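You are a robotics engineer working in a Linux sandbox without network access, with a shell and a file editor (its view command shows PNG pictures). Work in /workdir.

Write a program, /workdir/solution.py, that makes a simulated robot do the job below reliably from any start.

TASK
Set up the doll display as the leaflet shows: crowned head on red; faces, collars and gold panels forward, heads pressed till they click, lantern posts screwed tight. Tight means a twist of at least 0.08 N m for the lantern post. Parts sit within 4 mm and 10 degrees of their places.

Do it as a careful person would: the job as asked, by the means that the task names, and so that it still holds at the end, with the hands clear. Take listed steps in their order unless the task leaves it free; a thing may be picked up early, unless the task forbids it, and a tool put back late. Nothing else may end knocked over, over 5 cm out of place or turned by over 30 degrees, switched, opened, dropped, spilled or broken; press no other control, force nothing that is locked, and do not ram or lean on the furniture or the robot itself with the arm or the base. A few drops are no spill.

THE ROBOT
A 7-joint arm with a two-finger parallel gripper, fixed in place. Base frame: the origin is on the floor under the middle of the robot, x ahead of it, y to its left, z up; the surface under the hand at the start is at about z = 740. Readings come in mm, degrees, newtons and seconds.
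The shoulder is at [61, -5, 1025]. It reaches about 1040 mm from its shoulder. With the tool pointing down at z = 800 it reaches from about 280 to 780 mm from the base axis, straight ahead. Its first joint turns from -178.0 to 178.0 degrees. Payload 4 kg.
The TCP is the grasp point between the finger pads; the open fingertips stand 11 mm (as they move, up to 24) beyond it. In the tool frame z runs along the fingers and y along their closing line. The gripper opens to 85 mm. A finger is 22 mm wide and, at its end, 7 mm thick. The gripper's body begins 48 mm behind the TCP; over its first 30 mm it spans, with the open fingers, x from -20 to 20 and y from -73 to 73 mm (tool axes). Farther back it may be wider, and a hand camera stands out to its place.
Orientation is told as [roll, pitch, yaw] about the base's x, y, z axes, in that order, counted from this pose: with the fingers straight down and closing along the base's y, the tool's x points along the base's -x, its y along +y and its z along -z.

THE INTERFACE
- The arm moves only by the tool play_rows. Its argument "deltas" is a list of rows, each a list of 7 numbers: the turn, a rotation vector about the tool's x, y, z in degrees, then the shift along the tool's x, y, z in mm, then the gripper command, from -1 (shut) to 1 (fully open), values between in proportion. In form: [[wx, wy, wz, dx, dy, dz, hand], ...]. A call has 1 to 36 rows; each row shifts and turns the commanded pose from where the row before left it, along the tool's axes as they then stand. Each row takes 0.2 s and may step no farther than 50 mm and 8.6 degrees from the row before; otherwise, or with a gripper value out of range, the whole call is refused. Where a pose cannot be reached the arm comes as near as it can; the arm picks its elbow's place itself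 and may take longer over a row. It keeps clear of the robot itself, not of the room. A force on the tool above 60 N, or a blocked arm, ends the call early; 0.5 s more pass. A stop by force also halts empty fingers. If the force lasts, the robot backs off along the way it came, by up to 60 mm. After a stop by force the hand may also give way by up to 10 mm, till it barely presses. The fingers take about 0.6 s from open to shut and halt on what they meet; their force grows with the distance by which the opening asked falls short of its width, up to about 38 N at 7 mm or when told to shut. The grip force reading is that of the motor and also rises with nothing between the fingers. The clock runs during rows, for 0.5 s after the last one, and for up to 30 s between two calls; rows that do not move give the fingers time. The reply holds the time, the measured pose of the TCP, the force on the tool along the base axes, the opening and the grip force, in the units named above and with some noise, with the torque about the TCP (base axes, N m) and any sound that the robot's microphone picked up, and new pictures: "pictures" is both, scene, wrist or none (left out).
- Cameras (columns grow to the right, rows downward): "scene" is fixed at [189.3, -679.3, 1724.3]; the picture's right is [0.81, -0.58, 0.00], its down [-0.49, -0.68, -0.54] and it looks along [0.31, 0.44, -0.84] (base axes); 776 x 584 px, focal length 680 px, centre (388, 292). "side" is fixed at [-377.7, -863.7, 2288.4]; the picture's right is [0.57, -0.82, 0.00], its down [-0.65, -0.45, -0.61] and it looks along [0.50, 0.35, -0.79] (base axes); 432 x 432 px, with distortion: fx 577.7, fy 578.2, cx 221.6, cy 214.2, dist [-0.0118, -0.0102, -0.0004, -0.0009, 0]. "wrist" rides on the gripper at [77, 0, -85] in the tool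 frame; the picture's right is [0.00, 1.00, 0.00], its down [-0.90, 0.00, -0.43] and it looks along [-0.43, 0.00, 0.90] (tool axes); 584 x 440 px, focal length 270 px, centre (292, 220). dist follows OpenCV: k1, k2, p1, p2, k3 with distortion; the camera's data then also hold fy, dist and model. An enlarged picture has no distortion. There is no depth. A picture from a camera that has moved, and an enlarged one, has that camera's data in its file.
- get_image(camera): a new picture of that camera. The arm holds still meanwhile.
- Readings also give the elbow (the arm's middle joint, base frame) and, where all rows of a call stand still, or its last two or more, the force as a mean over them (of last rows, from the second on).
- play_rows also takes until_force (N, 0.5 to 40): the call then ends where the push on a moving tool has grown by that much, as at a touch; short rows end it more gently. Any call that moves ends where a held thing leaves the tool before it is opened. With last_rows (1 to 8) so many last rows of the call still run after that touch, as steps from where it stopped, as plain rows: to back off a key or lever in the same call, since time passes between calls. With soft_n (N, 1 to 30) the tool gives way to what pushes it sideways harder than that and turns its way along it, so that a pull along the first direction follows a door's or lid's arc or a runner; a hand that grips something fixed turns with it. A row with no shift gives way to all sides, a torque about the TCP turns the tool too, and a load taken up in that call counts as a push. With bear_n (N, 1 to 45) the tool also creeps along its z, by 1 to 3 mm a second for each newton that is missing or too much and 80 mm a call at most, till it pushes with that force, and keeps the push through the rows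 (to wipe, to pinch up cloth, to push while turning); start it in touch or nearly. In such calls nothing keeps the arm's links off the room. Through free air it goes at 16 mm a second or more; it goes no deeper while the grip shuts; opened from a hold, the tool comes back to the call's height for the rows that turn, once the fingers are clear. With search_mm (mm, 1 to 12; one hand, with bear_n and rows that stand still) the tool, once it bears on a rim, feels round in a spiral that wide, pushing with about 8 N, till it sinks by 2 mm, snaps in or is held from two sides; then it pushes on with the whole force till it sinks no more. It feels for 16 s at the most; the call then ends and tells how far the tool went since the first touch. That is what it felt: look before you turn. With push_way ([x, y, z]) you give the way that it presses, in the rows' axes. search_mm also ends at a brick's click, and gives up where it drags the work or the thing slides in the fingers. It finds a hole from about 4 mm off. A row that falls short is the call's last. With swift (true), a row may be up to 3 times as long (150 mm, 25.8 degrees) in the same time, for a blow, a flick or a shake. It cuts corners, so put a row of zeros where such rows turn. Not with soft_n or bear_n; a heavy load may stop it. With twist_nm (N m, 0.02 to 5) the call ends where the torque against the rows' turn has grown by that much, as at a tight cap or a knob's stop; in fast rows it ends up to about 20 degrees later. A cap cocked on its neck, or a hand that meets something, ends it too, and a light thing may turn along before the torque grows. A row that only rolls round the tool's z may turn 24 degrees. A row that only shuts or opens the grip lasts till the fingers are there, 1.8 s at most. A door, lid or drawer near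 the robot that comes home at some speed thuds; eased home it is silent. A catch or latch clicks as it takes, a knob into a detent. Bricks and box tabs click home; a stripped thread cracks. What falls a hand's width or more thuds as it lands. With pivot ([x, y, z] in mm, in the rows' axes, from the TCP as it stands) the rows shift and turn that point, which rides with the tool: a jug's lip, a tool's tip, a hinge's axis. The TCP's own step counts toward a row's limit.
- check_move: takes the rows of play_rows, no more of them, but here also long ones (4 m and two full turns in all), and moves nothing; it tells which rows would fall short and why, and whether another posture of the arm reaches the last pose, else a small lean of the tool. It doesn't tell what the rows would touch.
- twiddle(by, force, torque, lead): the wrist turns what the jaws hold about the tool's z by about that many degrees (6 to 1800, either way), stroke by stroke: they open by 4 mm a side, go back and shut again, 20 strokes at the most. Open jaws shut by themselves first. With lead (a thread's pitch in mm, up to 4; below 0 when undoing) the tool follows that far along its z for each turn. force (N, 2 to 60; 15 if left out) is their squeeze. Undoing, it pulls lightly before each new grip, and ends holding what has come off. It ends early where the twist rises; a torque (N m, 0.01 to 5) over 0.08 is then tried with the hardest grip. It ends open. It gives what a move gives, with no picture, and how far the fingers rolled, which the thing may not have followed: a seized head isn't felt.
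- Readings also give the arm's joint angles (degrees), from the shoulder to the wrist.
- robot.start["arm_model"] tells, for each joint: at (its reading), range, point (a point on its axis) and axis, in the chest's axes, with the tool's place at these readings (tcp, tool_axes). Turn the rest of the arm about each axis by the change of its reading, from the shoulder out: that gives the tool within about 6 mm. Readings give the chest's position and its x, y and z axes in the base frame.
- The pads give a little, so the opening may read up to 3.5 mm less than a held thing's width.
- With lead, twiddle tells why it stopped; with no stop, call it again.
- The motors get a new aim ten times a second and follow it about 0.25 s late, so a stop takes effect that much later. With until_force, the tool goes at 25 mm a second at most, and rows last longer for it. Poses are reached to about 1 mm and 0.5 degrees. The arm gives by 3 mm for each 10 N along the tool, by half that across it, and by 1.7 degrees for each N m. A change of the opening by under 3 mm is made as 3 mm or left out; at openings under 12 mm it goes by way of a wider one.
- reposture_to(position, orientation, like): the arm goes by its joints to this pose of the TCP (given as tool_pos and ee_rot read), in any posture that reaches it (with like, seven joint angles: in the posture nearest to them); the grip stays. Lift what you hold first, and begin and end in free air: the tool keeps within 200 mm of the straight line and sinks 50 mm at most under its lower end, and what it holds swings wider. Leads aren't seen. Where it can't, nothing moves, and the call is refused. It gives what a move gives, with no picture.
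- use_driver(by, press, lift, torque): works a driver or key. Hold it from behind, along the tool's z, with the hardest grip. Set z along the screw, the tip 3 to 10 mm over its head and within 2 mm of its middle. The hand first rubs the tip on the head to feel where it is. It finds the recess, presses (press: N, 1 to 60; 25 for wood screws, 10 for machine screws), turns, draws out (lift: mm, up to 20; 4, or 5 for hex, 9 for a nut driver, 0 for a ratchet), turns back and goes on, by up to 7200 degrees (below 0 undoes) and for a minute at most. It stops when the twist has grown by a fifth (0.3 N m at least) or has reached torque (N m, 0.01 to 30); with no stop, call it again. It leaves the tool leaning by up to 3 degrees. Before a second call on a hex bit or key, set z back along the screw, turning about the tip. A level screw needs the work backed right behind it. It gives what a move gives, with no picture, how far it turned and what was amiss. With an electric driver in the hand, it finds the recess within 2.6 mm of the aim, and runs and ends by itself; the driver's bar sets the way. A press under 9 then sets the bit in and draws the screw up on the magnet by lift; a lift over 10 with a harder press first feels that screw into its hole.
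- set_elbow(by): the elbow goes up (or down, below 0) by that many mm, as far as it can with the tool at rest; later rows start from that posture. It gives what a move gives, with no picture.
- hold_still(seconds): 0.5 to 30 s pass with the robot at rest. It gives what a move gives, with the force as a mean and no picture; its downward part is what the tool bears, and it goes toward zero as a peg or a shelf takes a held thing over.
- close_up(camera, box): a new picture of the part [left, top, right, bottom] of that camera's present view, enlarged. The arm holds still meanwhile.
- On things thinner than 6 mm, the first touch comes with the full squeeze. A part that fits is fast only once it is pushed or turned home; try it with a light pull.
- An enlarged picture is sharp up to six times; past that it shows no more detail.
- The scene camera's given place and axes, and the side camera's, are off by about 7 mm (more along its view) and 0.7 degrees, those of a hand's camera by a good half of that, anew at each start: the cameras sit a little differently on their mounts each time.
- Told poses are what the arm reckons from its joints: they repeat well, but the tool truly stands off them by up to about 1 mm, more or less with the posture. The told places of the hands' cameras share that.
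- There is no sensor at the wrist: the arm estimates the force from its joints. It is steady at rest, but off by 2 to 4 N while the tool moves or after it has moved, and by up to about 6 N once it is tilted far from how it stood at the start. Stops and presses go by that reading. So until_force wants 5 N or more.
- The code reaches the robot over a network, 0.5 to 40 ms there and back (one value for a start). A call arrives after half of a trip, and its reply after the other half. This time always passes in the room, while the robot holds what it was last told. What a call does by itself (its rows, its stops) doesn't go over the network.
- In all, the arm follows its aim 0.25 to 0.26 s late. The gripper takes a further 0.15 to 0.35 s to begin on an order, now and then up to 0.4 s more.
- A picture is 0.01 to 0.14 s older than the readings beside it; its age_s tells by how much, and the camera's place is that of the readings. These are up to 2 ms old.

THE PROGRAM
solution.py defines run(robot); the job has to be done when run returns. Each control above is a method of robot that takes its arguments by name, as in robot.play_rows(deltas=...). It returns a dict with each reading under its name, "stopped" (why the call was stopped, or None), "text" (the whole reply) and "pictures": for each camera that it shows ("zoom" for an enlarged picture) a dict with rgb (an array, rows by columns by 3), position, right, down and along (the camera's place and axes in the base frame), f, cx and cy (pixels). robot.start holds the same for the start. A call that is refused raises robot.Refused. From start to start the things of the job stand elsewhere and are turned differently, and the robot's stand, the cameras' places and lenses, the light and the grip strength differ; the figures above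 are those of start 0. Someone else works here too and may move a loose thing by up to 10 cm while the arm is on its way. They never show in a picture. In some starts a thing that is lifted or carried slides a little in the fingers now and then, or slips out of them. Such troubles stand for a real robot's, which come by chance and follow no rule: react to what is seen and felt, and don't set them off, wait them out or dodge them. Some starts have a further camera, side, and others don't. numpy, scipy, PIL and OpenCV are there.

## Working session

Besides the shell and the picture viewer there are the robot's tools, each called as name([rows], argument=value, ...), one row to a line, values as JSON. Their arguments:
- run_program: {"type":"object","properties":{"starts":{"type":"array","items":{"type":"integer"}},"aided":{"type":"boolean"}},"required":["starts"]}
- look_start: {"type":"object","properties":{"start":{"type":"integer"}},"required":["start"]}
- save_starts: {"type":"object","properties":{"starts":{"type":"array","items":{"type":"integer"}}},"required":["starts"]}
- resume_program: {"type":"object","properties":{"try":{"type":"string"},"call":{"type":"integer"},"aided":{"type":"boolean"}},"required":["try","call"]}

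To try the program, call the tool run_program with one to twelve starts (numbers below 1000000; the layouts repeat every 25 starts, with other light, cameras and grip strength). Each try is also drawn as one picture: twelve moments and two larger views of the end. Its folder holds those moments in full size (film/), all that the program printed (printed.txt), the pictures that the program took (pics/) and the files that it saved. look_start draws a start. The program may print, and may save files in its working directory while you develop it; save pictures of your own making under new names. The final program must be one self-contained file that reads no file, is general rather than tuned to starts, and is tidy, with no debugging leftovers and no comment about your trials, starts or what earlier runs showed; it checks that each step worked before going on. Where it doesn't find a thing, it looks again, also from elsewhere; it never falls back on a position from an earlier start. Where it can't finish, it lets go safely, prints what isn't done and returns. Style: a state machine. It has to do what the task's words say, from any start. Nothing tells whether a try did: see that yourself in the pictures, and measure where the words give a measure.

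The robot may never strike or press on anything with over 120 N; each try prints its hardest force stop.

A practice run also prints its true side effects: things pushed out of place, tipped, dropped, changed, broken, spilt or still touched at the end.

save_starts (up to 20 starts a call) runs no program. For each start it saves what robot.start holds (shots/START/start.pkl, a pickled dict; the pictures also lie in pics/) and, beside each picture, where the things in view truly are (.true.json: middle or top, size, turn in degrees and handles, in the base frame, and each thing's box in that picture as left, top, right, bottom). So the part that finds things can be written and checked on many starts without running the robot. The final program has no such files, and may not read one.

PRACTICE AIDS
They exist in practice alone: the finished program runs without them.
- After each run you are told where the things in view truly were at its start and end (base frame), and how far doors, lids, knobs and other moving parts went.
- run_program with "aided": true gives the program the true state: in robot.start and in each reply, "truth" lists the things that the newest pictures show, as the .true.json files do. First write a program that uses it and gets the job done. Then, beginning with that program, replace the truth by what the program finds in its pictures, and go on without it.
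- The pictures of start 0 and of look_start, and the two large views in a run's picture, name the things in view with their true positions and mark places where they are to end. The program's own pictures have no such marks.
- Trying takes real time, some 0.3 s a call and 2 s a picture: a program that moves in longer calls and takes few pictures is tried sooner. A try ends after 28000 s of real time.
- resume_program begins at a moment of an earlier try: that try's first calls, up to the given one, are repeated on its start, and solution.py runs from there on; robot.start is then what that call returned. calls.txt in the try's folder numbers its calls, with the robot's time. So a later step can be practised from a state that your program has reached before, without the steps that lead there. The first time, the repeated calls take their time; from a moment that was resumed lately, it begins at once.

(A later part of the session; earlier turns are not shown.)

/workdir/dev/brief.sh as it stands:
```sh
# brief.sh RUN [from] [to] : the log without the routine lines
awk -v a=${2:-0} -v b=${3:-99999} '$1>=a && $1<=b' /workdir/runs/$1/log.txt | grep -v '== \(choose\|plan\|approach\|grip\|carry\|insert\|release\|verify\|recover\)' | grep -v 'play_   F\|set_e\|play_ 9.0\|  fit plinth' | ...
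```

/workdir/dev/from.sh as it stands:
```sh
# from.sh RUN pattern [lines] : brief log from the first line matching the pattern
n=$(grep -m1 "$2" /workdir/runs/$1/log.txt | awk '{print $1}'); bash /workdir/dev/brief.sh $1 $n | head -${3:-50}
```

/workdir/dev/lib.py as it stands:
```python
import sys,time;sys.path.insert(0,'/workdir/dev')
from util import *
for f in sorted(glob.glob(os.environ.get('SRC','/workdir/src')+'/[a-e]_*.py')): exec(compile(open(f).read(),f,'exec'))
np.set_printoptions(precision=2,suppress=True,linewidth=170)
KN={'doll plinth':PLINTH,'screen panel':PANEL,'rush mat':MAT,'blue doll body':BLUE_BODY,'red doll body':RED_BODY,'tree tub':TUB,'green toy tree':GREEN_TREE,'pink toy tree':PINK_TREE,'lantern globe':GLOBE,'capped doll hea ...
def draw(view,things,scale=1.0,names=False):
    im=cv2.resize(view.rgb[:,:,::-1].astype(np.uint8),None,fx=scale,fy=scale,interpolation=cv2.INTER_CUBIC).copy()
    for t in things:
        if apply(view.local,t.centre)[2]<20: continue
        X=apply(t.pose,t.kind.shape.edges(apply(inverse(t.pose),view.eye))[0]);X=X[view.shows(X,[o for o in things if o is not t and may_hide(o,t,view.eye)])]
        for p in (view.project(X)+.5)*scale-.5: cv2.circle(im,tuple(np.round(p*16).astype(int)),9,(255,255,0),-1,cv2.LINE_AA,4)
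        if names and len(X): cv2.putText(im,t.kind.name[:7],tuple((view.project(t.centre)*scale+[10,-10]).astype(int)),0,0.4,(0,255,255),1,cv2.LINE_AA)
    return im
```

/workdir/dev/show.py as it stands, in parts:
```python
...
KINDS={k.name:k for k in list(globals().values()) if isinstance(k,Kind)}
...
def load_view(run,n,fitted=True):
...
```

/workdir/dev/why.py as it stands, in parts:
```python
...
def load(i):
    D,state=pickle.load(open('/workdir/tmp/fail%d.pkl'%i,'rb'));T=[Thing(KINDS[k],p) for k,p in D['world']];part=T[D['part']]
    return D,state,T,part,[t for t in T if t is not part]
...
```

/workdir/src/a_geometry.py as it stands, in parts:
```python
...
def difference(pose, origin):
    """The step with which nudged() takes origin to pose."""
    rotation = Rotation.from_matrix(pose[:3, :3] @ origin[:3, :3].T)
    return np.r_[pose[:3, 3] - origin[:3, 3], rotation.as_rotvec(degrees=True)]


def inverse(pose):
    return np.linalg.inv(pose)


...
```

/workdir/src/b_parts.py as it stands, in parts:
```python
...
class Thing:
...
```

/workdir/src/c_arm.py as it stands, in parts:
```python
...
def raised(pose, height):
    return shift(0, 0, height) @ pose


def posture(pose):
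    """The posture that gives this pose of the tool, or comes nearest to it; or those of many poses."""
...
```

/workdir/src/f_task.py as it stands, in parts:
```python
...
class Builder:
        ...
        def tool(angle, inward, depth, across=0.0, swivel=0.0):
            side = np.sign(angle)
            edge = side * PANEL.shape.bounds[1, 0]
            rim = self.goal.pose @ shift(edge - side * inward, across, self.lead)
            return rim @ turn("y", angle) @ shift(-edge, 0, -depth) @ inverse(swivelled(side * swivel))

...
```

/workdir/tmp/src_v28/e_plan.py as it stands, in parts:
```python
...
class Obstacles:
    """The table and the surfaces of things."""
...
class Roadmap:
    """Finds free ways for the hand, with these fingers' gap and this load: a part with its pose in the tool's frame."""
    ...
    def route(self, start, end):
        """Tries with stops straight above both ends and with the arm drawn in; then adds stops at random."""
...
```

View /tmp/s.png

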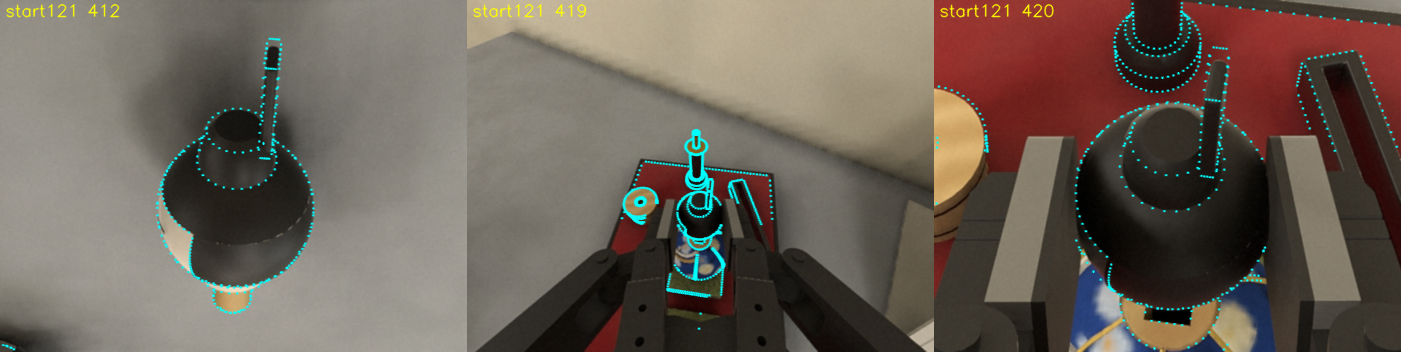

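```bash
cd /workdir && for d in runs/028_* runs/030_* runs/031_*; do awk -v r=$(basename $d) '/plan plinth w 29.4/{pl=$0; sub(/.*tilt/,"tilt",pl); sub(/cpu.*/,"",pl)} /== insert c.* head/{on=1; s=""} on&&/play_ [0-9]/{x=$0; sub(/.*play_ /,"",x); h=(x~/HEARD/)?"*":""; gsub(/[\[\],]/," ",x); split(x,a," "); s=s sprintf(" %d:(%.1f,%.1f,z%.1f,F%.0f)%s",a[1],a[2],a[3],a[4],a[11],h)} on&&/== (release|recover)/{print substr(r,10),pl,s; on=0}' $d/log.txt; done | grep -v "^[0-9]* *tilt [0-9]* [0-9]*  *7:([^)]*)$" | cut -c1-220
```

```text
32   7:(-0.2,-0.3,z0.8,F1)
32 tilt 0 0   7:(-0.3,-0.4,z6.6,F-1) 18:(0.0,0.2,z-0.2,F8)*
32 tilt 29 38   7:(-0.0,0.2,z4.8,F0) 18:(0.5,0.2,z0.9,F10)*
34 tilt 60 30   7:(0.6,-0.1,z4.6,F1) 18:(0.6,0.1,z-0.1,F14)*
34 tilt 60 30   7:(0.0,0.2,z11.9,F-0) 7:(-0.1,0.2,z0.7,F2)
34 tilt 0 0   7:(0.6,0.4,z4.9,F0) 18:(1.1,0.6,z0.7,F12)*
36 tilt 38 53   7:(0.1,0.2,z13.2,F-1) 7:(-1.7,0.4,z5.6,F-1) 18:(-1.6,0.3,z1.3,F10)*
36 tilt 31 60   7:(0.7,0.2,z5.4,F-1) 18:(0.8,0.3,z1.2,F11)*
45 tilt 32 60   7:(0.1,0.4,z5.2,F1) 18:(0.3,0.7,z1.2,F13)*
45 tilt 44 45   7:(0.4,0.4,z5.9,F0) 18:(0.4,0.3,z1.8,F9)*
46 tilt 39 54   7:(-0.3,0.2,z13.2,F1) 7:(-1.2,0.2,z13.6,F3) 7:(0.7,1.3,z5.1,F2) 18:(0.2,1.2,z1.0,F12)*
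46 tilt 44 45   7:(0.0,0.3,z6.0,F2) 18:(-0.6,0.4,z1.2,F10)*
47 tilt 31 60   7:(0.5,1.2,z7.3,F-1) 7:(0.4,0.9,z6.5,F0) 18:(0.3,1.2,z1.9,F12)*
47 tilt 30 60   7:(0.2,0.0,z11.7,F-0) 7:(0.3,-0.3,z5.6,F2) 18:(0.1,0.0,z-0.0,F13)*
49 tilt 33 60   7:(-0.0,-0.1,z5.7,F-0) 18:(0.6,-0.8,z1.5,F10)*
49 tilt 45 47   7:(0.0,-0.0,z7.2,F0) 7:(0.3,0.0,z6.2,F0) 18:(0.2,-0.9,z1.5,F10)*
65 tilt 47 45   7:(-0.3,0.1,z3.9,F2) 18:(-1.1,0.2,z-0.2,F9)*
65 tilt 44 45   7:(-0.7,0.6,z14.8,F2) 7:(-2.3,0.1,z8.1,F2) 7:(-2.3,0.2,z7.9,F2) 12:(-2.3,0.2,z7.6,F3)
100 tilt 45 45   7:(0.2,-0.6,z4.4,F1) 18:(0.4,0.5,z-0.1,F14)*
100 tilt 43 45   7:(0.2,0.5,z5.9,F-0) 18:(0.0,0.6,z1.4,F11)*
101 tilt 31 60   7:(0.2,0.3,z5.1,F1) 18:(-0.1,0.6,z0.8,F14)*
101 tilt 30 61   7:(-0.2,0.8,z12.4,F1) 7:(-0.9,0.6,z5.1,F2) 18:(-1.0,0.7,z1.0,F14)*
102   7:(-0.1,-0.4,z-0.2,F5)
102 tilt 38 53   7:(0.0,0.3,z5.8,F0) 18:(-1.0,0.1,z1.3,F12)*
102 tilt 37 54   7:(-0.2,0.3,z11.4,F0) 7:(-0.3,-0.2,z4.9,F1) 18:(-0.8,-0.3,z0.2,F13)*
103 tilt 32 60   7:(0.6,0.4,z6.6,F1) 18:(0.6,0.6,z1.0,F14)*
103 tilt 38 53   7:(0.0,0.5,z12.3,F2) 7:(0.2,0.3,z11.9,F2) 12:(0.4,-0.1,z0.2,F9)*
104 tilt 46 45   7:(0.2,0.1,z5.1,F0) 18:(-0.1,0.9,z1.1,F12)*
104 tilt 30 60   7:(-0.1,0.1,z5.1,F1) 18:(-0.6,0.0,z0.8,F14)*
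105 tilt 41 60   7:(0.4,0.2,z5.6,F1) 18:(0.2,0.5,z1.4,F15)*
105 tilt 44 45   7:(0.3,0.2,z6.6,F0) 18:(0.3,0.5,z1.6,F10)*
106 tilt 61 33   7:(-1.5,-0.3,z4.8,F-0) 18:(-2.5,-0.7,z3.5,F11) 24:(-3.2,-0.8,z-0.2,F17)*
106 tilt 59 33   7:(-0.2,-0.5,z3.7,F-1) 18:(-0.9,-0.6,z-0.7,F11)*
110   7:(0.3,0.5,z0.5,F-0)
110 tilt 38 52   7:(0.3,0.1,z6.4,F0) 18:(0.1,0.7,z1.4,F13)*
110 tilt 31 60   7:(0.3,0.5,z12.8,F1) 7:(-1.9,0.7,z14.4,F0) 7:(1.7,-0.8,z5.1,F0) 18:(1.4,-0.4,z0.4,F11)*
112   7:(-0.3,0.1,z-0.3,F6)
112 tilt 38 52   7:(0.4,0.4,z6.8,F1) 18:(0.5,0.8,z2.4,F13)*
112 tilt 36 52   7:(0.4,0.6,z14.4,F2) 7:(-2.3,0.0,z16.0,F3) 7:(-2.2,0.1,z16.0,F3) 12:(-2.1,-0.1,z15.7,F3) 7:(1.6,0.2,z6.6,F1) 18:(1.5,0.5,z1.8,F12)*
113 tilt 38 53   7:(1.0,0.2,z5.8,F0) 18:(0.6,0.9,z1.8,F10)*
113 tilt 45 45   7:(0.1,0.2,z7.3,F0) 7:(0.2,0.4,z6.5,F-0) 18:(0.3,0.8,z2.1,F11)*
114 tilt 45 45   7:(-0.6,0.2,z6.3,F-0) 18:(-1.6,-0.1,z1.7,F9)*
114 tilt 0 0   7:(-0.8,-0.2,z5.9,F1) 18:(-1.2,-0.1,z0.8,F9)*
107   7:(-0.3,-0.5,z-0.0,F7)
107 tilt 0 0   7:(-0.2,-0.0,z4.3,F2) 18:(0.4,0.7,z-0.5,F14)*
109 tilt 59 30   7:(0.0,-0.7,z4.7,F1) 18:(0.5,-0.5,z-0.6,F12)*
109 tilt 0 0   7:(0.5,0.6,z5.6,F0) 18:(0.9,0.9,z0.7,F10)*
111 tilt 39 52   7:(0.2,0.3,z6.4,F4) 18:(0.3,0.5,z1.7,F15)*
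111 tilt 45 45   7:(0.3,-0.1,z6.7,F2) 18:(0.6,0.5,z2.2,F13)*
115 tilt 48 45   7:(0.3,-0.1,z4.6,F-0) 18:(-0.8,0.2,z-0.6,F5)*
116   7:(-0.5,0.1,z0.4,F4)
116 tilt 33 61   7:(-0.0,0.2,z5.8,F3) 18:(0.0,0.4,z1.2,F15)*
116 tilt 29 60   7:(0.7,0.0,z4.0,F2) 18:(0.5,0.4,z-0.2,F15)*
118 tilt 46 45   7:(0.4,-0.1,z5.3,F0) 18:(0.4,0.6,z1.2,F10)*
118 tilt 37 52   7:(0.2,0.1,z7.1,F1) 7:(0.4,-0.0,z5.4,F1) 18:(0.7,0.4,z1.2,F10)*
119 tilt 43 54   7:(0.6,1.5,z6.2,F0) 18:(-0.6,1.1,z1.5,F10)*
119 tilt 52 38   7:(0.8,0.1,z4.6,F-1) 18:(-0.6,0.3,z-0.0,F11)*
120 tilt 32 60   7:(0.7,0.1,z5.9,F-2) 18:(0.5,0.2,z1.4,F9)*
120 tilt 44 45   7:(-0.1,0.5,z6.2,F-1) 18:(-0.0,0.9,z1.4,F8)*
121 tilt 31 60   7:(-0.5,-0.4,z13.4,F-2) 7:(-2.1,-0.2,z7.7,F0) 7:(-2.6,-0.0,z7.6,F-1) 12:(-4.0,-0.1,z7.0,F10) 18:(-5.9,1.0,z-0.9,F14) 24:(-6.5,0.3,z-8.0,F18) 30:(-7.5,-0.7,z-9.1,F29)
123 tilt 46 45   7:(-0.3,-0.6,z4.8,F-1) 18:(-0.2,0.3,z0.4,F11)*
123 tilt 29 60   7:(1.1,0.3,z13.2,F1) 7:(-2.1,-0.1,z14.8,F1) 7:(-2.2,-0.0,z14.8,F1) 12:(-2.3,0.6,z14.7,F1) 7:(2.3,-0.7,z5.6,F0) 18:(2.0,-0.7,z0.7,F13)*
133 tilt 33 61   7:(0.5,-0.0,z6.3,F0) 18:(0.5,0.3,z1.7,F10)*
133 tilt 31 61   7:(0.3,-0.1,z12.6,F-4) 7:(-0.5,-0.1,z6.0,F-2) 18:(-0.6,0.4,z1.3,F11)*
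```

```bash
cd /workdir; bash dev/from.sh 031_start107 "plan crowned" 8; bash dev/from.sh 031_start115 "plan crowned" 22;  bash dev/brief.sh 031_start117 255 290 | head -30; cat dev/why.py
```

```text
 391 648 fit capped head q=0.69 [0.5 0.2 0.4 0.6 -0.6 1.8]
 391 648 plan table w 29.4 gaps (42.4, 51.4) cost 7.0 tilt 21 21 cpu 6.9
 393 658 best_fit crowned head q=0.68 [1.2 -1.4 -0.2 -3. 1.5 -0.8]
 394 658 pinpoint crowned head q=0.8 [0. -0.3 0.3 -1.9 1.4 -0.3]
 394 658 plan table w 29.4 gaps (42.4, 36.4) cost 9.1 tilt 23 23 cpu 12.6
 396 672 best_fit crowned head q=0.69 [0.1 0.4 0 2.1 -0.9 0.4]
 397 672 pinpoint crowned head q=0.83 [-0. -0.1 0.1 -2.1 0.8 -0.4]
 405 682 fit_held crowned head q=0.65 [-0.7 -1.2 -6. -0.4 2.5 6.7]
 388 651 fit capped head q=0.75 [0.5 0.2 1. -0.5 0.4 -1.2]
 388 651 plan plinth w 29.4 gaps (51.4, 51.4) cost 7.5 tilt 54 38 cpu 0.2
 391 660 best_fit crowned head q=0.68 [0.9 -0.7 -0.4 -1.7 -1.8 1.7]
 392 660 pinpoint crowned head q=0.77 [0.1 -0.1 -0.1 -1. -1.7 0 ]
 392 660 plan plinth w 29.4 gaps (51.4, 51.4) cost 6.8 tilt 44 45 cpu 0.2
 395 670 best_fit crowned head q=0.74 [0.9 -0.3 -0.5 1.8 0.1 -0.4]
 396 670 pinpoint crowned head q=0.81 [0.7 -0.1 0.2 -0.9 -0.8 0.8]
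 402 682 !! Trouble('it slipped out of the fingers') 
 404 688 == search crowned head
 436 735 lost ['crowned head'] cpu 11.8 mount [0.5 -3.8 -0.1 0.2 0 -0.2]
 436 735 !! Trouble('it or the plinth was not found') 
 436 735 == search crowned head
 460 764 lost ['crowned head'] cpu 5.7 mount [0.5 -3.8 -0.1 0.2 0 -0.2]
 460 764 !! Trouble('it or the plinth was not found') 
 460 764 == search crowned head
 485 795 lost ['crowned head'] cpu 6.1 mount [0.5 -3.8 -0.1 0.2 0 -0.2]
 485 795 !! Trouble('it or the plinth was not found') 
 485 795 == search crowned head
 510 828 lost ['crowned head'] cpu 5.8 mount [0.5 -3.8 -0.1 0.2 0 -0.2]
 510 828 !! Trouble('it or the plinth was not found') 
 510 828 == search crowned head
 534 859 lost ['crowned head'] cpu 5.2 mount [0.5 -3.8 -0.1 0.2 0 -0.2]
 256 456 !! Trouble('it slipped out of the fingers') 
 257 457 == search mat
 289 499 lost [] cpu 2.4 mount [-0.1 -1.2 -4.1 0.4 -0.2 -0.4]
 289 499 !! Trouble('there is no room to grasp it') 
 289 499 !! Trouble('there is no room to grasp it') 
 289 499 !! Trouble('there is no room to grasp it') 
 289 499 !! Trouble('there is no room to grasp it') 
 289 499 !! Trouble('there is no room to grasp it') 
 289 499 !! Trouble('there is no room to grasp it') 
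 289 499 !! Trouble('there is no room to grasp it') 
 289 499 !! Trouble('there is no room to grasp it') 
 289 499 !! Trouble('there is no room to grasp it') 
 289 499 == give_up mat
 290 506 == report mat
 290 506 end real 584 cpu 41
from dry import *
LUT=cv2.applyColorMap(np.arange(256,dtype=np.uint8)[None],cv2.COLORMAP_TURBO)[0].tolist()
def load(i):
    D,state=pickle.load(open('/workdir/tmp/fail%d.pkl'%i,'rb'));T=[Thing(KINDS[k],p) for k,p in D['world']];part=T[D['part']]
    return D,state,T,part,[t for t in T if t is not part]
def topview(T,centre,tools=(),half=150,px=300):
    im=np.full((px,px,3),150,np.uint8);s=px/2/half;P=[]
    for t in T:
        p,_,_,m=t.kind.shape.surface(2.0 if t.kind.shape.radius<100 else 4.0);P.append(np.c_[apply(t.pose,p),[hash(x)%7 for x in m]])
    P=np.vstack(P);P=P[np.argsort(P[:,2])];to=lambda p:(np.array([-(p[...,1]-centre[1]),-(p[...,0]-centre[0])]).T*s+px/2).astype(np.int32)
    for q,p in zip(to(P),P):
        if 0<=q.min() and q.max()<px: cv2.circle(im,tuple(q),2,LUT[int(np.clip((p[2]-740)*2,0,255))],-1)
    for tool,gap in tools:
        for lo,hi in hand_boxes(gap):
            for sd in (1,-1):
                C=np.array(list(itertools.product(*zip(lo,hi))))*[1,sd,1];cv2.polylines(im,[cv2.convexHull(to(apply(tool,C)))],True,(255,255,255),1)
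    cv2.arrowedLine(im,(25,25),tuple((25+(to(SHOULDER)-px/2)/np.linalg.norm(to(SHOULDER)-px/2)*22).astype(int)),(0,0,0),2);return im
def best_rooms(part,pose,O):
    grips,tools,costs=grasps(part.kind,pose);ok=np.isfinite(awkwardness(pose@tools));out=[]
    for g,G in list(zip(grips[ok],tools[ok]))[::max(1,ok.sum()//400)]:
        for d in g.depths:
            T=pose@G@shift(0,0,d-g.depths[0]);gap,room=stance(Thing(part.kind,pose),T,g.width,O,-25);out.append((room,gap,d,T))
    return sorted(out,key=lambda o:-o[0])
if __name__=='__main__':
    from show import tile
    ims=[]
    for a in sys.argv[1:]:
        seed,i=map(int,a.split(':'));b=build(i,seed);P=print;import dry;dry.print=lambda *a,**k:None;dry.MOST_TROUBLES=3;b.run()
        D,state,T,part,others=load(i);O=Obstacles(others);seat=T[0].pose@D['seat']
        if state=='plan':
            R=best_rooms(part,part.pose,O)
            print(a,part.kind.name,'r %.0f'%np.linalg.norm((part.centre-SHOULDER)[:2]),len(R),[(round(float(r),1),g,d,round(180-lean(t))) for r,g,d,t in R[:4]])
            ims.append(topview(T,part.centre,[(R[0][3],R[0][1])] if R else [],250))
        else:
            print(a,state,part.kind.name,'aim',D['aim'][:3,3],posture(D['aim']),'gap',D['gap'])
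            ims.append(topview(T,D['aim'][:3,3],[(D['aim'],35)],250))
        cv2.putText(ims[-1],'%s %s'%(a,part.kind.name),(60,20),0,.5,(0,0,0),1,cv2.LINE_AA)
    cv2.imwrite('/tmp/s.png',tile(ims,4))
```

```bash
cd /workdir && python - <<'EOF'
import cv2,numpy as np
ims=[cv2.imread('runs/031_start%d/film.png'%s)[600:1000] for s in (107,115,117)]
cv2.imwrite('/tmp/s.png',np.vstack(ims))
EOF
```

```text
(no output)
```

View /tmp/s.png

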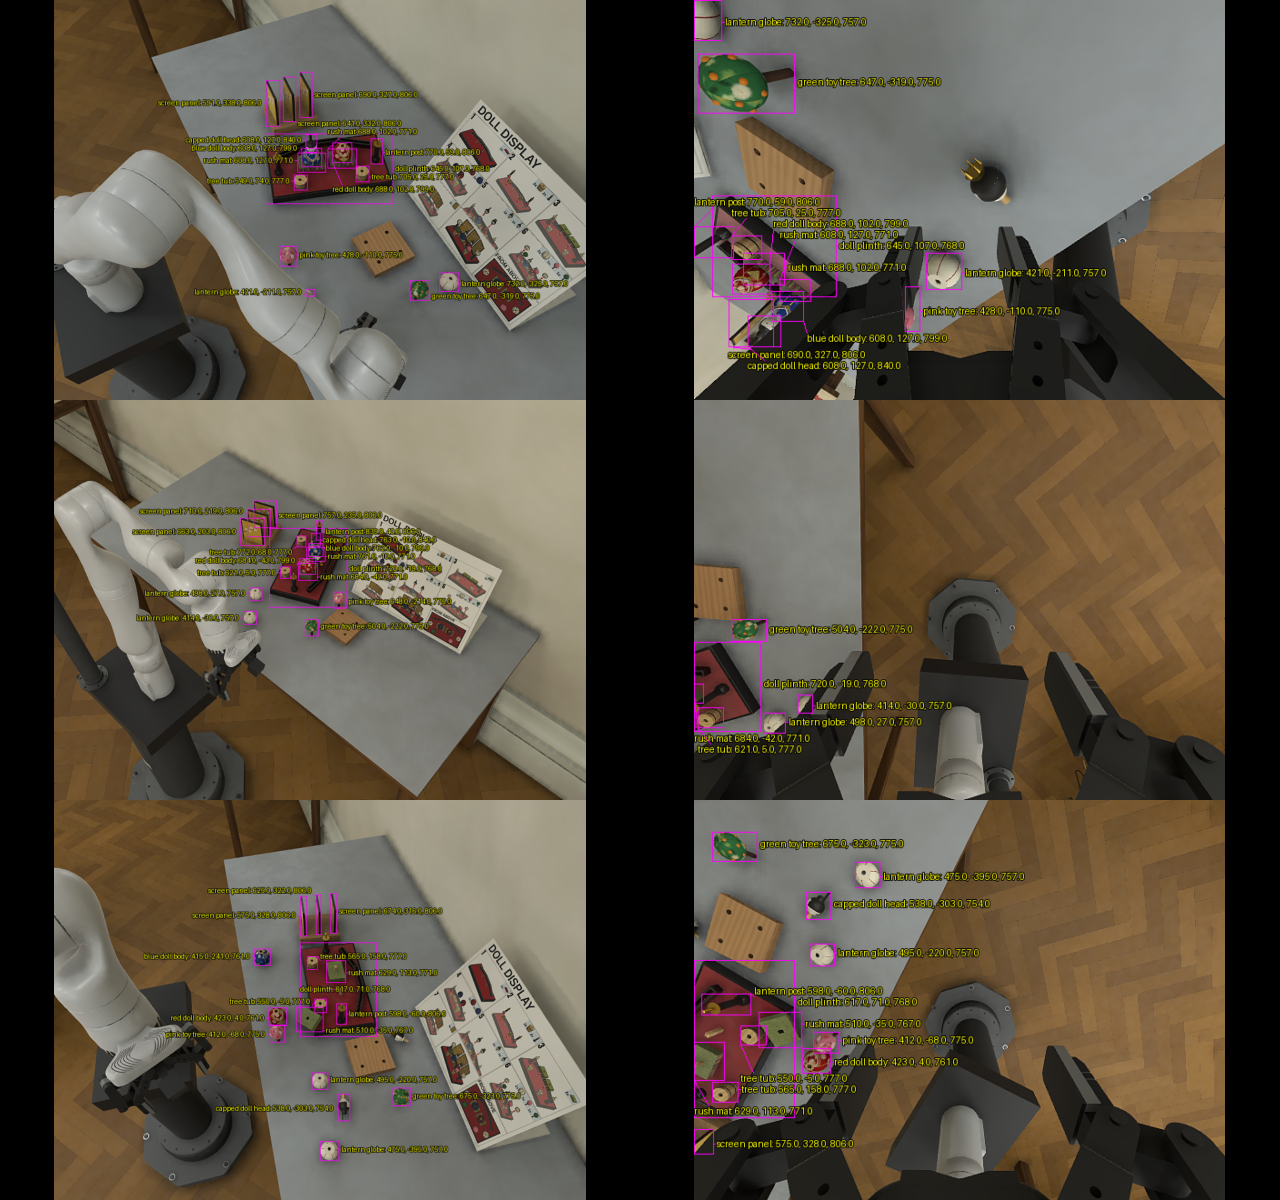

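```bash
cd /workdir && awk '$1>=391 && $1<=407' runs/031_start107/log.txt | cut -c1-170 | head -32; cat dev/dry.py
```

```text
 391   648   fit capped head q=0.69 view [391] moved [ 0.5  0.2  0.4  0.6 -0.6  1.8]
 391   648 == choose 
 391   648 == plan crowned head
 391   648   plan table w 29.4 gaps (42.4, 51.4) cost 7.0 tilt 21 21 cpu 6.9
 391   648 == approach crowned head
 393   658   best_fit crowned head q=0.68 view [393] moved [ 1.2 -1.4 -0.2 -3.   1.5 -0.8]
 394   658   pinpoint crowned head q=0.8 view [394] moved [ 0.  -0.3  0.3 -1.9  1.4 -0.3]
 394   658 == plan crowned head
 394   658   plan table w 29.4 gaps (42.4, 36.4) cost 9.1 tilt 23 23 cpu 12.6
 394   658 == approach crowned head
 396   672   best_fit crowned head q=0.69 view [396] moved [ 0.1  0.4  0.   2.1 -0.9  0.4]
 397   672   pinpoint crowned head q=0.83 view [397] moved [-0.  -0.1  0.1 -2.1  0.8 -0.4]
 397   672 == grip crowned head
 400   674     play_ 9.0  F [-2.4, 2.0, 3.0] Tz 0.12 gap 42.8 q3 19.4   
 401   676     play_   F [-2.4, 2.8, 2.7] Tz 0.14 gap 28.8 q3 19.4   
 402   679 == carry crowned head
 405   682   fit_held crowned head q=0.65 view [405] moved [-0.7 -1.2 -6.  -0.4  2.5  6.7]
 405   682 == plan crowned head
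 405   682   !! Trouble('there is no room to grasp it') 
 405   682 == recover crowned head
 405   682 == choose 
 405   682 == plan crowned head
 405   682   !! Trouble('there is no room to grasp it') 
 405   682 == recover crowned head
 405   682 == choose 
 405   682 == plan crowned head
 405   682   !! Trouble('there is no room to grasp it') 
 405   682 == recover crowned head
 405   682 == choose 
 405   682 == plan crowned head
 405   682   !! Trouble('there is no room to grasp it') 
 405   682 == recover crowned head
"""dry.py [seed] layouts... : the state machine on a kinematic robot with perfect sight. seed>0 scatters the loose parts anew"""
import os;os.environ['OMP_NUM_THREADS']=os.environ['OPENBLAS_NUM_THREADS']='1'
import sys,glob,pickle,time,traceback
for f in sorted(glob.glob('/workdir/src/[a-f]_*.py')): exec(compile(open(f).read(),f,'exec'))
np.set_printoptions(precision=1,suppress=True,linewidth=170)
KINDS={k.name:k for k in list(globals().values()) if isinstance(k,Kind)}
WORLDS=pickle.load(open('/workdir/tmp/worlds.pkl','rb'));RNG=np.random.default_rng(0);VERBOSE=os.environ.get('V')
class Fake:
    class Refused(Exception): pass
    def __init__(s):
        s.T=tool_at((540,0,1110),180,20);s.gap=85;s.clock=0;s.rolled=0;s.least=(99,'');s.start=s.rep()
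    def rep(s,**k):
        return {'clock':s.clock,'tool_pos':list(s.T[:3,3]),'ee_rot':list(Rotation.from_matrix((s.T@FLIP)[:3,:3]).as_euler('xyz',degrees=True)),'contact_force':[0,0,0],'torque':[0,0,0.3*(s.gap<25 and s.rolled>2*1500)],'finger_gap':s.gap,'joint angles':list(np.insert(posture(s.T),2,0)),'stopped':None,**k}
    def play_rows(s,deltas,until_force=None,**k):
        b=s.b;s.clock+=.5;others=Obstacles([t for t in b.things if t is not b.job.part])
        for d in deltas:
            assert np.linalg.norm(d[3:6])<=50 and (np.linalg.norm(d[:3])<=8.6 or (np.abs(d[:2]).max()<1e-3 and abs(d[2])<=24)),d
            T=s.T@motion(np.r_[d[3:6],d[:3]]);q=posture(T);s.clock+=.2
            if q[2]<3 or q[2]>147 or q[4]>119 or abs(q[5])>180: return s.rep(**{'out of reach':1})
            if b.state=='slot_in' and until_force and not getattr(s,'dip',0)==b.job.states+1000*id(b.job): s.dip=b.job.states+1000*id(b.job);b.lean=round(lean(T@b.job.part.place))
            s.T=T;s.gap=(d[6]+1)*42.5
            if s.gap<1: s.gap=POST.grips[0].width if b.state=='screw' else b.transfer.grip.width
            s.rolled=(s.rolled+np.linalg.norm(d[:3]))*(b.state=='screw')
            s.least=min(s.least,(round(float(others.arm_room(T,s.gap)),1),b.state+' '+b.job.kind.name))
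            if until_force and b.holding:
                h=(T@b.job.part.place)[2,3]-b.goal.pose[2,3]-b.job.kind.proud*(b.goal.holder is b.plinth and until_force<15)
                if h<0: s.T=raised(T,-h);return s.rep(stopped='force',heard='snap' if until_force>15 else None)
        return s.rep()
    def set_elbow(s,by): return s.rep()
    def reposture_to(s,position,orientation,like=None): s.T=shift(*position);s.T[:3,:3]=Rotation.from_euler('xyz',orientation,degrees=True).as_matrix()@FLIP[:3,:3];return s.rep()
def jiggle(t,s): t.pose=t.pose if t.holder is not None and not isinstance(t.holder,Arm) else nudged(t.pose,RNG.normal(size=6)*s)
def fit(*a,**k): return 0.8
def fit_held(part,*a): jiggle(part,[.4,.4,.4,.5,.5,.3]);return .8
Camera.wide=Camera.zoom=lambda *a:None
Builder.look_round=lambda s:None
Builder.refresh=lambda s,t,v:t and jiggle(t,[.3,.3,0,0,0,.1])
Builder.identify=lambda s,t,v:jiggle(t,[.5,.5,0,0,0,.3])
Builder.is_seated=lambda *a:True
def spin(*a): pass
_fv=front_views;FV=[]
def front_views(t,*a):
    r=_fv(t,*a);d=(inverse(t.pose)@r[0]@CAMERA)[:3,3]-t.kind.shape.centre;FV.append('%d@%d'%(angle_between(d,UP),bearing(*d[:2])));return r
def wrap_state(name):
    f=getattr(Builder,name)
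    def g(self):
        self.state=name
        try: r=f(self)
        except Exception as e:
            self.notes.append('!%s %s: %s'%(name,self.job.kind.name,e))
            if not isinstance(e,Trouble): traceback.print_exc()
            if not hasattr(self,'first'): self.first=1;pickle.dump((dump(self),name),open('/workdir/tmp/fail%d.pkl'%self.layout,'wb'))
            raise
        if name=='plan':
            tr=self.transfer;t=[round(180-lean(p@tr.grasp)) for p in (self.job.part.pose,tr.goal)]
            if VERBOSE: print(self.job.kind.name,self.goal.holder and self.goal.holder.kind.name,t,'cost %.1f'%tr.cost,tr.gaps)
        if name=='slot_in': self.notes.append('lean %d%s'%(self.lean,'w'*(self.transfer.grip.width>50)))
        if name=='release' and self.goal.holder is not self.plinth: self.notes.append('park %s %s'%(self.job.kind.name[-5:],self.goal.holder.kind.name if self.goal.holder else round(lean(self.goal.pose))))
        return r
    setattr(Builder,name,g)
for n in 'choose plan approach grip carry insert slot_in press release verify screw recover inspect give_up'.split(): wrap_state(n)
def dump(b):
    T=b.fixtures+b.parts
    return dict(world=[(t.kind.name,t.pose) for t in T],part=b.job.part and T.index(b.job.part),seat=b.job.seat,aim=b.arm.aim,gap=b.arm.gap,table=b.table,holding=b.holding,transfer=b.transfer and (b.transfer.grasp,b.transfer.goal,b.transfer.gaps))
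def build(i,seed=0):
    w,table,_=WORLDS[i];r=Fake();b=r.b=Builder(r);b.table,b.set_up,b.notes,b.layout=table,True,[],i;b.survey=b.choose;w=list(w);rng=np.random.default_rng(seed*100+i)
    for t in b.fixtures+b.parts:
        if t.kind is not PANEL: k=[n for n,_ in w].index(t.kind.name);t.place=w.pop(k)[1]
    b.jobs[-3:] = sorted(b.jobs[-3:], key=lambda job: job.seat[0, 3] * apply(inverse(b.plinth.pose), SHOULDER)[0])
    for t in b.parts if seed else ():
        if t.kind is not PANEL:
            P=t.place;others=KDTree(Obstacles([o for o in b.things if o is not t]).points[:,:2])
            for _ in range(30):
                t.place=nudged(P,[*rng.uniform(-60,60,2),0,0,0,rng.uniform(-180,180)]);pts=apply(t.place,t.kind.shape.hull)
                if others.query(Obstacles([t]).points[:,:2])[0].min()>15 and inset(table,t.centre)>40 and 270<np.linalg.norm((t.centre-SHOULDER)[:2])<800: break
            else: t.place=P
    return b
if __name__=='__main__':
    seed=int(sys.argv[1]);print_=print
    for i in map(int,sys.argv[2:]):
        b=build(i,seed);t0=time.process_time();print=print_ if VERBOSE else lambda *a,**k:None
        b.run();print=print_;notes=[n if (c:=b.notes.count(n))==1 else '%s x%d'%(n,c) for n in dict.fromkeys(b.notes)]
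        print(i,'ok' if all(j.done for j in b.jobs) else 'FAIL','sim %d cpu %d'%(b.arm.robot.clock,time.process_time()-t0),'least',*b.arm.robot.least,'|','; '.join(notes),'front',*FV,flush=True);FV.clear()
```

```bash
cd /workdir && grep -B3 -A2 "left the tool" runs/0{25,28,30,31}_*/log.txt | grep "left the tool\|== carry\|== grip" | cut -c1-190; awk '$1>=396 && $1<=406' runs/031_start115/log.txt | cut -c1-170; sed -n 396,406p runs/031_start115/calls.txt; ls runs/031_start115/film; cd dev; python - <<'EOF'
from show import *
for n in (396,406,408,410):
    try: v,T=load_view('031_start115',n);print(n,v.tool[:3,3],[ (t.kind.name,t.centre) for t in T if t.known and 'crown' in t.kind.name])
    except Exception as e: print(n,e)
print(pickle.load(open('/workdir/runs/031_start115/v/end.pkl','rb'))[1][:,0].tolist())
EOF
cd ..; python dev/show.py 031_start115 3 0.7 395r 406r 408r 410r 412r 414r
```

```text
runs/025_start27/log.txt-  70   121 == grip lantern post
runs/025_start27/log.txt:  75   126     play_   F [1.0, -2.0, -0.6] Tz 0.18 gap 0.0 q3 17.9  stopped in row 3: the held thing left the tool; th
runs/025_start27/log.txt- 392   676 == carry crowned head
runs/025_start27/log.txt: 393   676     play_   F [1.3, -1.5, -1.7] Tz -0.09 gap 0.0 q3 8.6 HEARD thud stopped in row 14: the held thing left the tool; t
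runs/025_start44/log.txt-  77   120 == carry lantern post
runs/025_start44/log.txt:  78   120     play_   F [-1.7, 0.6, -0.1] Tz 0.03 gap 0.0 q3 4.0  stopped in row 31: the held thing left the tool; t
runs/025_start44/log.txt-  84   133 == grip lantern post
runs/025_start44/log.txt:  88   138     play_   F [-1.4, 0.3, -1.6] Tz -0.08 gap 0.0 q3 -1.5  stopped in row 3: the held thing left the tool; th
runs/030_start100/log.txt: 252   424     play_   F [0.2, -1.9, -0.9] Tz -0.04 gap 0.0 q3 62.3   stopped in row 12: the held thing left the tool; t
runs/030_start105/log.txt- 315   516 == grip capped head
runs/030_start105/log.txt: 320   522     play_   F [-0.6, 0.3, -0.1] Tz -0.07 gap 0.0 q3 16.9   stopped in row 3: the held thing left the tool; th
runs/030_start106/log.txt- 332   560 == carry mat
runs/030_start106/log.txt: 333   560     play_   F [-0.3, 2.3, -1.7] Tz 0.02 gap 0.0 q3 6.7   stopped in row 9: the held thing left the tool; th
runs/031_start115/log.txt-  74   117 == grip lantern post
runs/031_start115/log.txt:  79   122     play_   F [0.5, 1.3, 0.4] Tz 0.09 gap 0.0 q3 -4.4   stopped in row 3: the held thing left the tool; th
runs/031_start115/log.txt- 401   676 == carry crowned head
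runs/031_start115/log.txt: 402   676     play_   F [-0.9, -0.2, -1.3] Tz -0.05 gap 17.7 q3 -46.0   stopped in row 25: the held thing left the tool; t
runs/031_start117/log.txt- 255   452 == carry mat
runs/031_start117/log.txt: 256   452     play_   F [-2.1, -0.3, 1.3] Tz 0.18 gap 0.0 q3 -3.8   stopped in row 20: the held thing left the tool; t
 396   670   pinpoint crowned head q=0.81 view [396] moved [ 0.7 -0.1  0.2 -0.9 -0.8  0.8]
 396   670 == grip crowned head
 399   672     play_ 9.0  F [1.2, -1.2, -0.4] Tz -0.04 gap 51.3 q3 -23.1   
 400   673     play_   F [1.5, 1.4, -0.8] Tz 0.21 gap 28.9 q3 -23.1   
 401   676 == carry crowned head
 402   676     play_   F [-0.9, -0.2, -1.3] Tz -0.05 gap 17.7 q3 -46.0   stopped in row 25: the held thing left the tool; t
 402   682   !! Trouble('it slipped out of the fingers') 
 402   682 == recover crowned head
 403   682     play_   F [-0.3, -0.7, -1.0] Tz -0.02 gap 28.6 q3 -46.0   
 404   683     set_e   F [0.9, -0.7, -1.2] Tz -0.03 gap 28.6 q3 -28.7 [-38  42 -29 108 -68  12 109]  
 404   688 == search crowned head
 406   692     play_   F [-0.2, 0.3, -1.0] Tz -0.08 gap 85.3 q3 25.6   
396 670.0 s close_up
397 671.1 s play_rows
398 671.8 s play_rows
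399 673.3 s play_rows
400 675.2 s play_rows
401 676.3 s play_rows
402 681.9 s play_rows
403 683.2 s play_rows
404 688.3 s set_elbow
405 691.6 s play_rows
406 693.2 s play_rows
00_0s.png
01_58s.png
02_84s.png
03_124s.png
04_175s.png
05_250s.png
06_312s.png
07_436s.png
08_605s.png
09_792s.png
10_880s.png
11_991s.png
396 [ 383.5 -425.4  823.9] [('crowned head', array([ 370.55, -432.16,  754.46]))]
406 [Errno 2] No such file or directory: '/workdir/runs/031_start115/v/0406.pkl'
408 [Errno 2] No such file or directory: '/workdir/runs/031_start115/v/0408.pkl'
410 [641.  -18.3 993.5] []
[[992.0, 236.0], [988.0, 440.0], [984.0, 448.0], [808.0, 696.0], [788.0, 716.0], [316.0, 716.0], [296.0, 696.0], [288.0, 176.0], [288.0, -108.0], [292.0, -624.0], [296.0, -756.0], [312.0, -772.0], [528.0, -776.0], [680.0, -776.0], [736.0, -756.0], [780.0, -740.0], [788.0, -736.0], [804.0, -720.0], [984.0, -144.0], [988.0, -120.0], [992.0, 8.0]]Traceback (most recent call last):
  File "/workdir/dev/show.py", line 30, in <module>
    v,T=load_view(run,n);im=draw(v,[] if raw else present(T),scale)
        ~~~~~~~~~^^^^^^^
  File "/workdir/dev/show.py", line 7, in load_view
    D=pickle.load(open('/workdir/runs/%s/v/%04d.pkl'%(run,n),'rb'));p=D['pic']
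                  ~~~~^^^^^^^^^^^^^^^^^^^^^^^^^^^^^^^^^^^^^^^^^^^^
FileNotFoundError: [Errno 2] No such file or directory: '/workdir/runs/031_start115/v/0406.pkl'
```

```bash
cd /workdir && ls runs/031_start115/v | awk '$1>"0395" && $1<"0440"' | tr '\n' ' '; python dev/show.py 031_start115 3 0.8 395r 410r 412r 415r 417r 419r 2>&1 | tail -1; grep -A3 "^ 402" runs/031_start115/log.txt | head -2 | cut -c1-200
```

```text
0395.pkl 0396.pkl 0407.pkl 0410.pkl 0412.pkl 0414.pkl 0416.pkl 0418.pkl 0420.pkl 0422.pkl 0424.pkl 0426.pkl 0428.pkl 0430.pkl 0432.pkl 0434.pkl 0436.pkl 0438.pkl FileNotFoundError: [Errno 2] No such file or directory: '/workdir/runs/031_start115/v/0415.pkl'
 402   676     play_   F [-0.9, -0.2, -1.3] Tz -0.05 gap 17.7 q3 -46.0   stopped in row 25: the held thing left the tool; t
 402   682   !! Trouble('it slipped out of the fingers') 
```

```bash
cd /workdir && python dev/show.py 031_start115 3 0.8 395r 407r 410r 412r 416r 418r; cd dev; python - <<'EOF'
from show import *
S=pickle.load(open('/workdir/runs/031_start115/v/state0401.pkl','rb'))
T=[Thing(KINDS[k],p) for k,p,h in S['world']]
g,grasp,goal,gaps=S['transfer']
v,_=load_view('031_start115',395)
class A: pose=v.tool
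for t,(k,p,h) in zip(T,S['world']): t.holder=None if h is None else A if h=='arm' else T[h]
part=[t for t in T if t.holder is A][0]
R=Roadmap(Obstacles([t for t in T if t is not part]),28.9,Thing(part.kind,part.place))
end=raised(goal,13.5+16)@inverse(part.place)
path=R.route(v.tool,end)
at=v.tool;rows=0
for p in path:
    st=difference(p,at);rows+=int(max(np.linalg.norm(st[:3])/48,np.linalg.norm(st[3:])/8.4))+1;at=p
    print(rows,(p@part.place)[:3,3].round(),posture(p).round())
EOF
```

```text
1 [ 356. -438.  838.] [-33.  58.  65.  36.  86.  45.]
2 [ 356. -438.  868.] [-33.  56.  64.  36.  89.  47.]
3 [ 380. -407.  856.] [-32.  53.  66.  29.  85.  49.]
4 [ 406. -374.  847.] [-31.  51.  68.  23.  81.  51.]
5 [ 433. -340.  843.] [-30.  48.  71.  17.  78.  53.]
6 [ 461. -305.  843.] [-29.  46.  73.  11.  74.  55.]
7 [ 490. -270.  847.] [-28.  43.  75.   5.  71.  57.]
8 [ 518. -236.  855.] [-27.  41.  77.  -1.  67.  59.]
9 [ 535. -215.  862.] [-26.  39.  79.  -5.  65.  61.]
10 [ 560. -185.  875.] [-25.  37.  81. -10.  62.  62.]
11 [ 584. -157.  892.] [-24.  35.  83. -16.  58.  64.]
12 [ 606. -131.  911.] [-23.  32.  85. -22.  55.  66.]
13 [ 627. -108.  932.] [-22.  30.  87. -27.  52.  68.]
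14 [645. -87. 955.] [-21.  28.  89. -33.  49.  70.]
15 [661. -69. 980.] [-20.  26.  91. -39.  45.  72.]
16 [ 675.  -54. 1005.] [-19.  23.  93. -44.  42.  74.]
17 [ 686.  -42. 1030.] [-18.  21.  95. -50.  39.  76.]
18 [693. -33. 998.] [-18.  24.  98. -59.  37.  86.]
19 [698. -29. 965.] [-18.  28. 100. -68.  35.  96.]
20 [699. -29. 930.] [-18.  31. 103. -76.  33. 107.]
21 [695. -34. 891.] [-18.  34. 106. -85.  31. 117.]
22 [686. -42. 850.] [-18.  37. 108. -94.  29. 128.]
```

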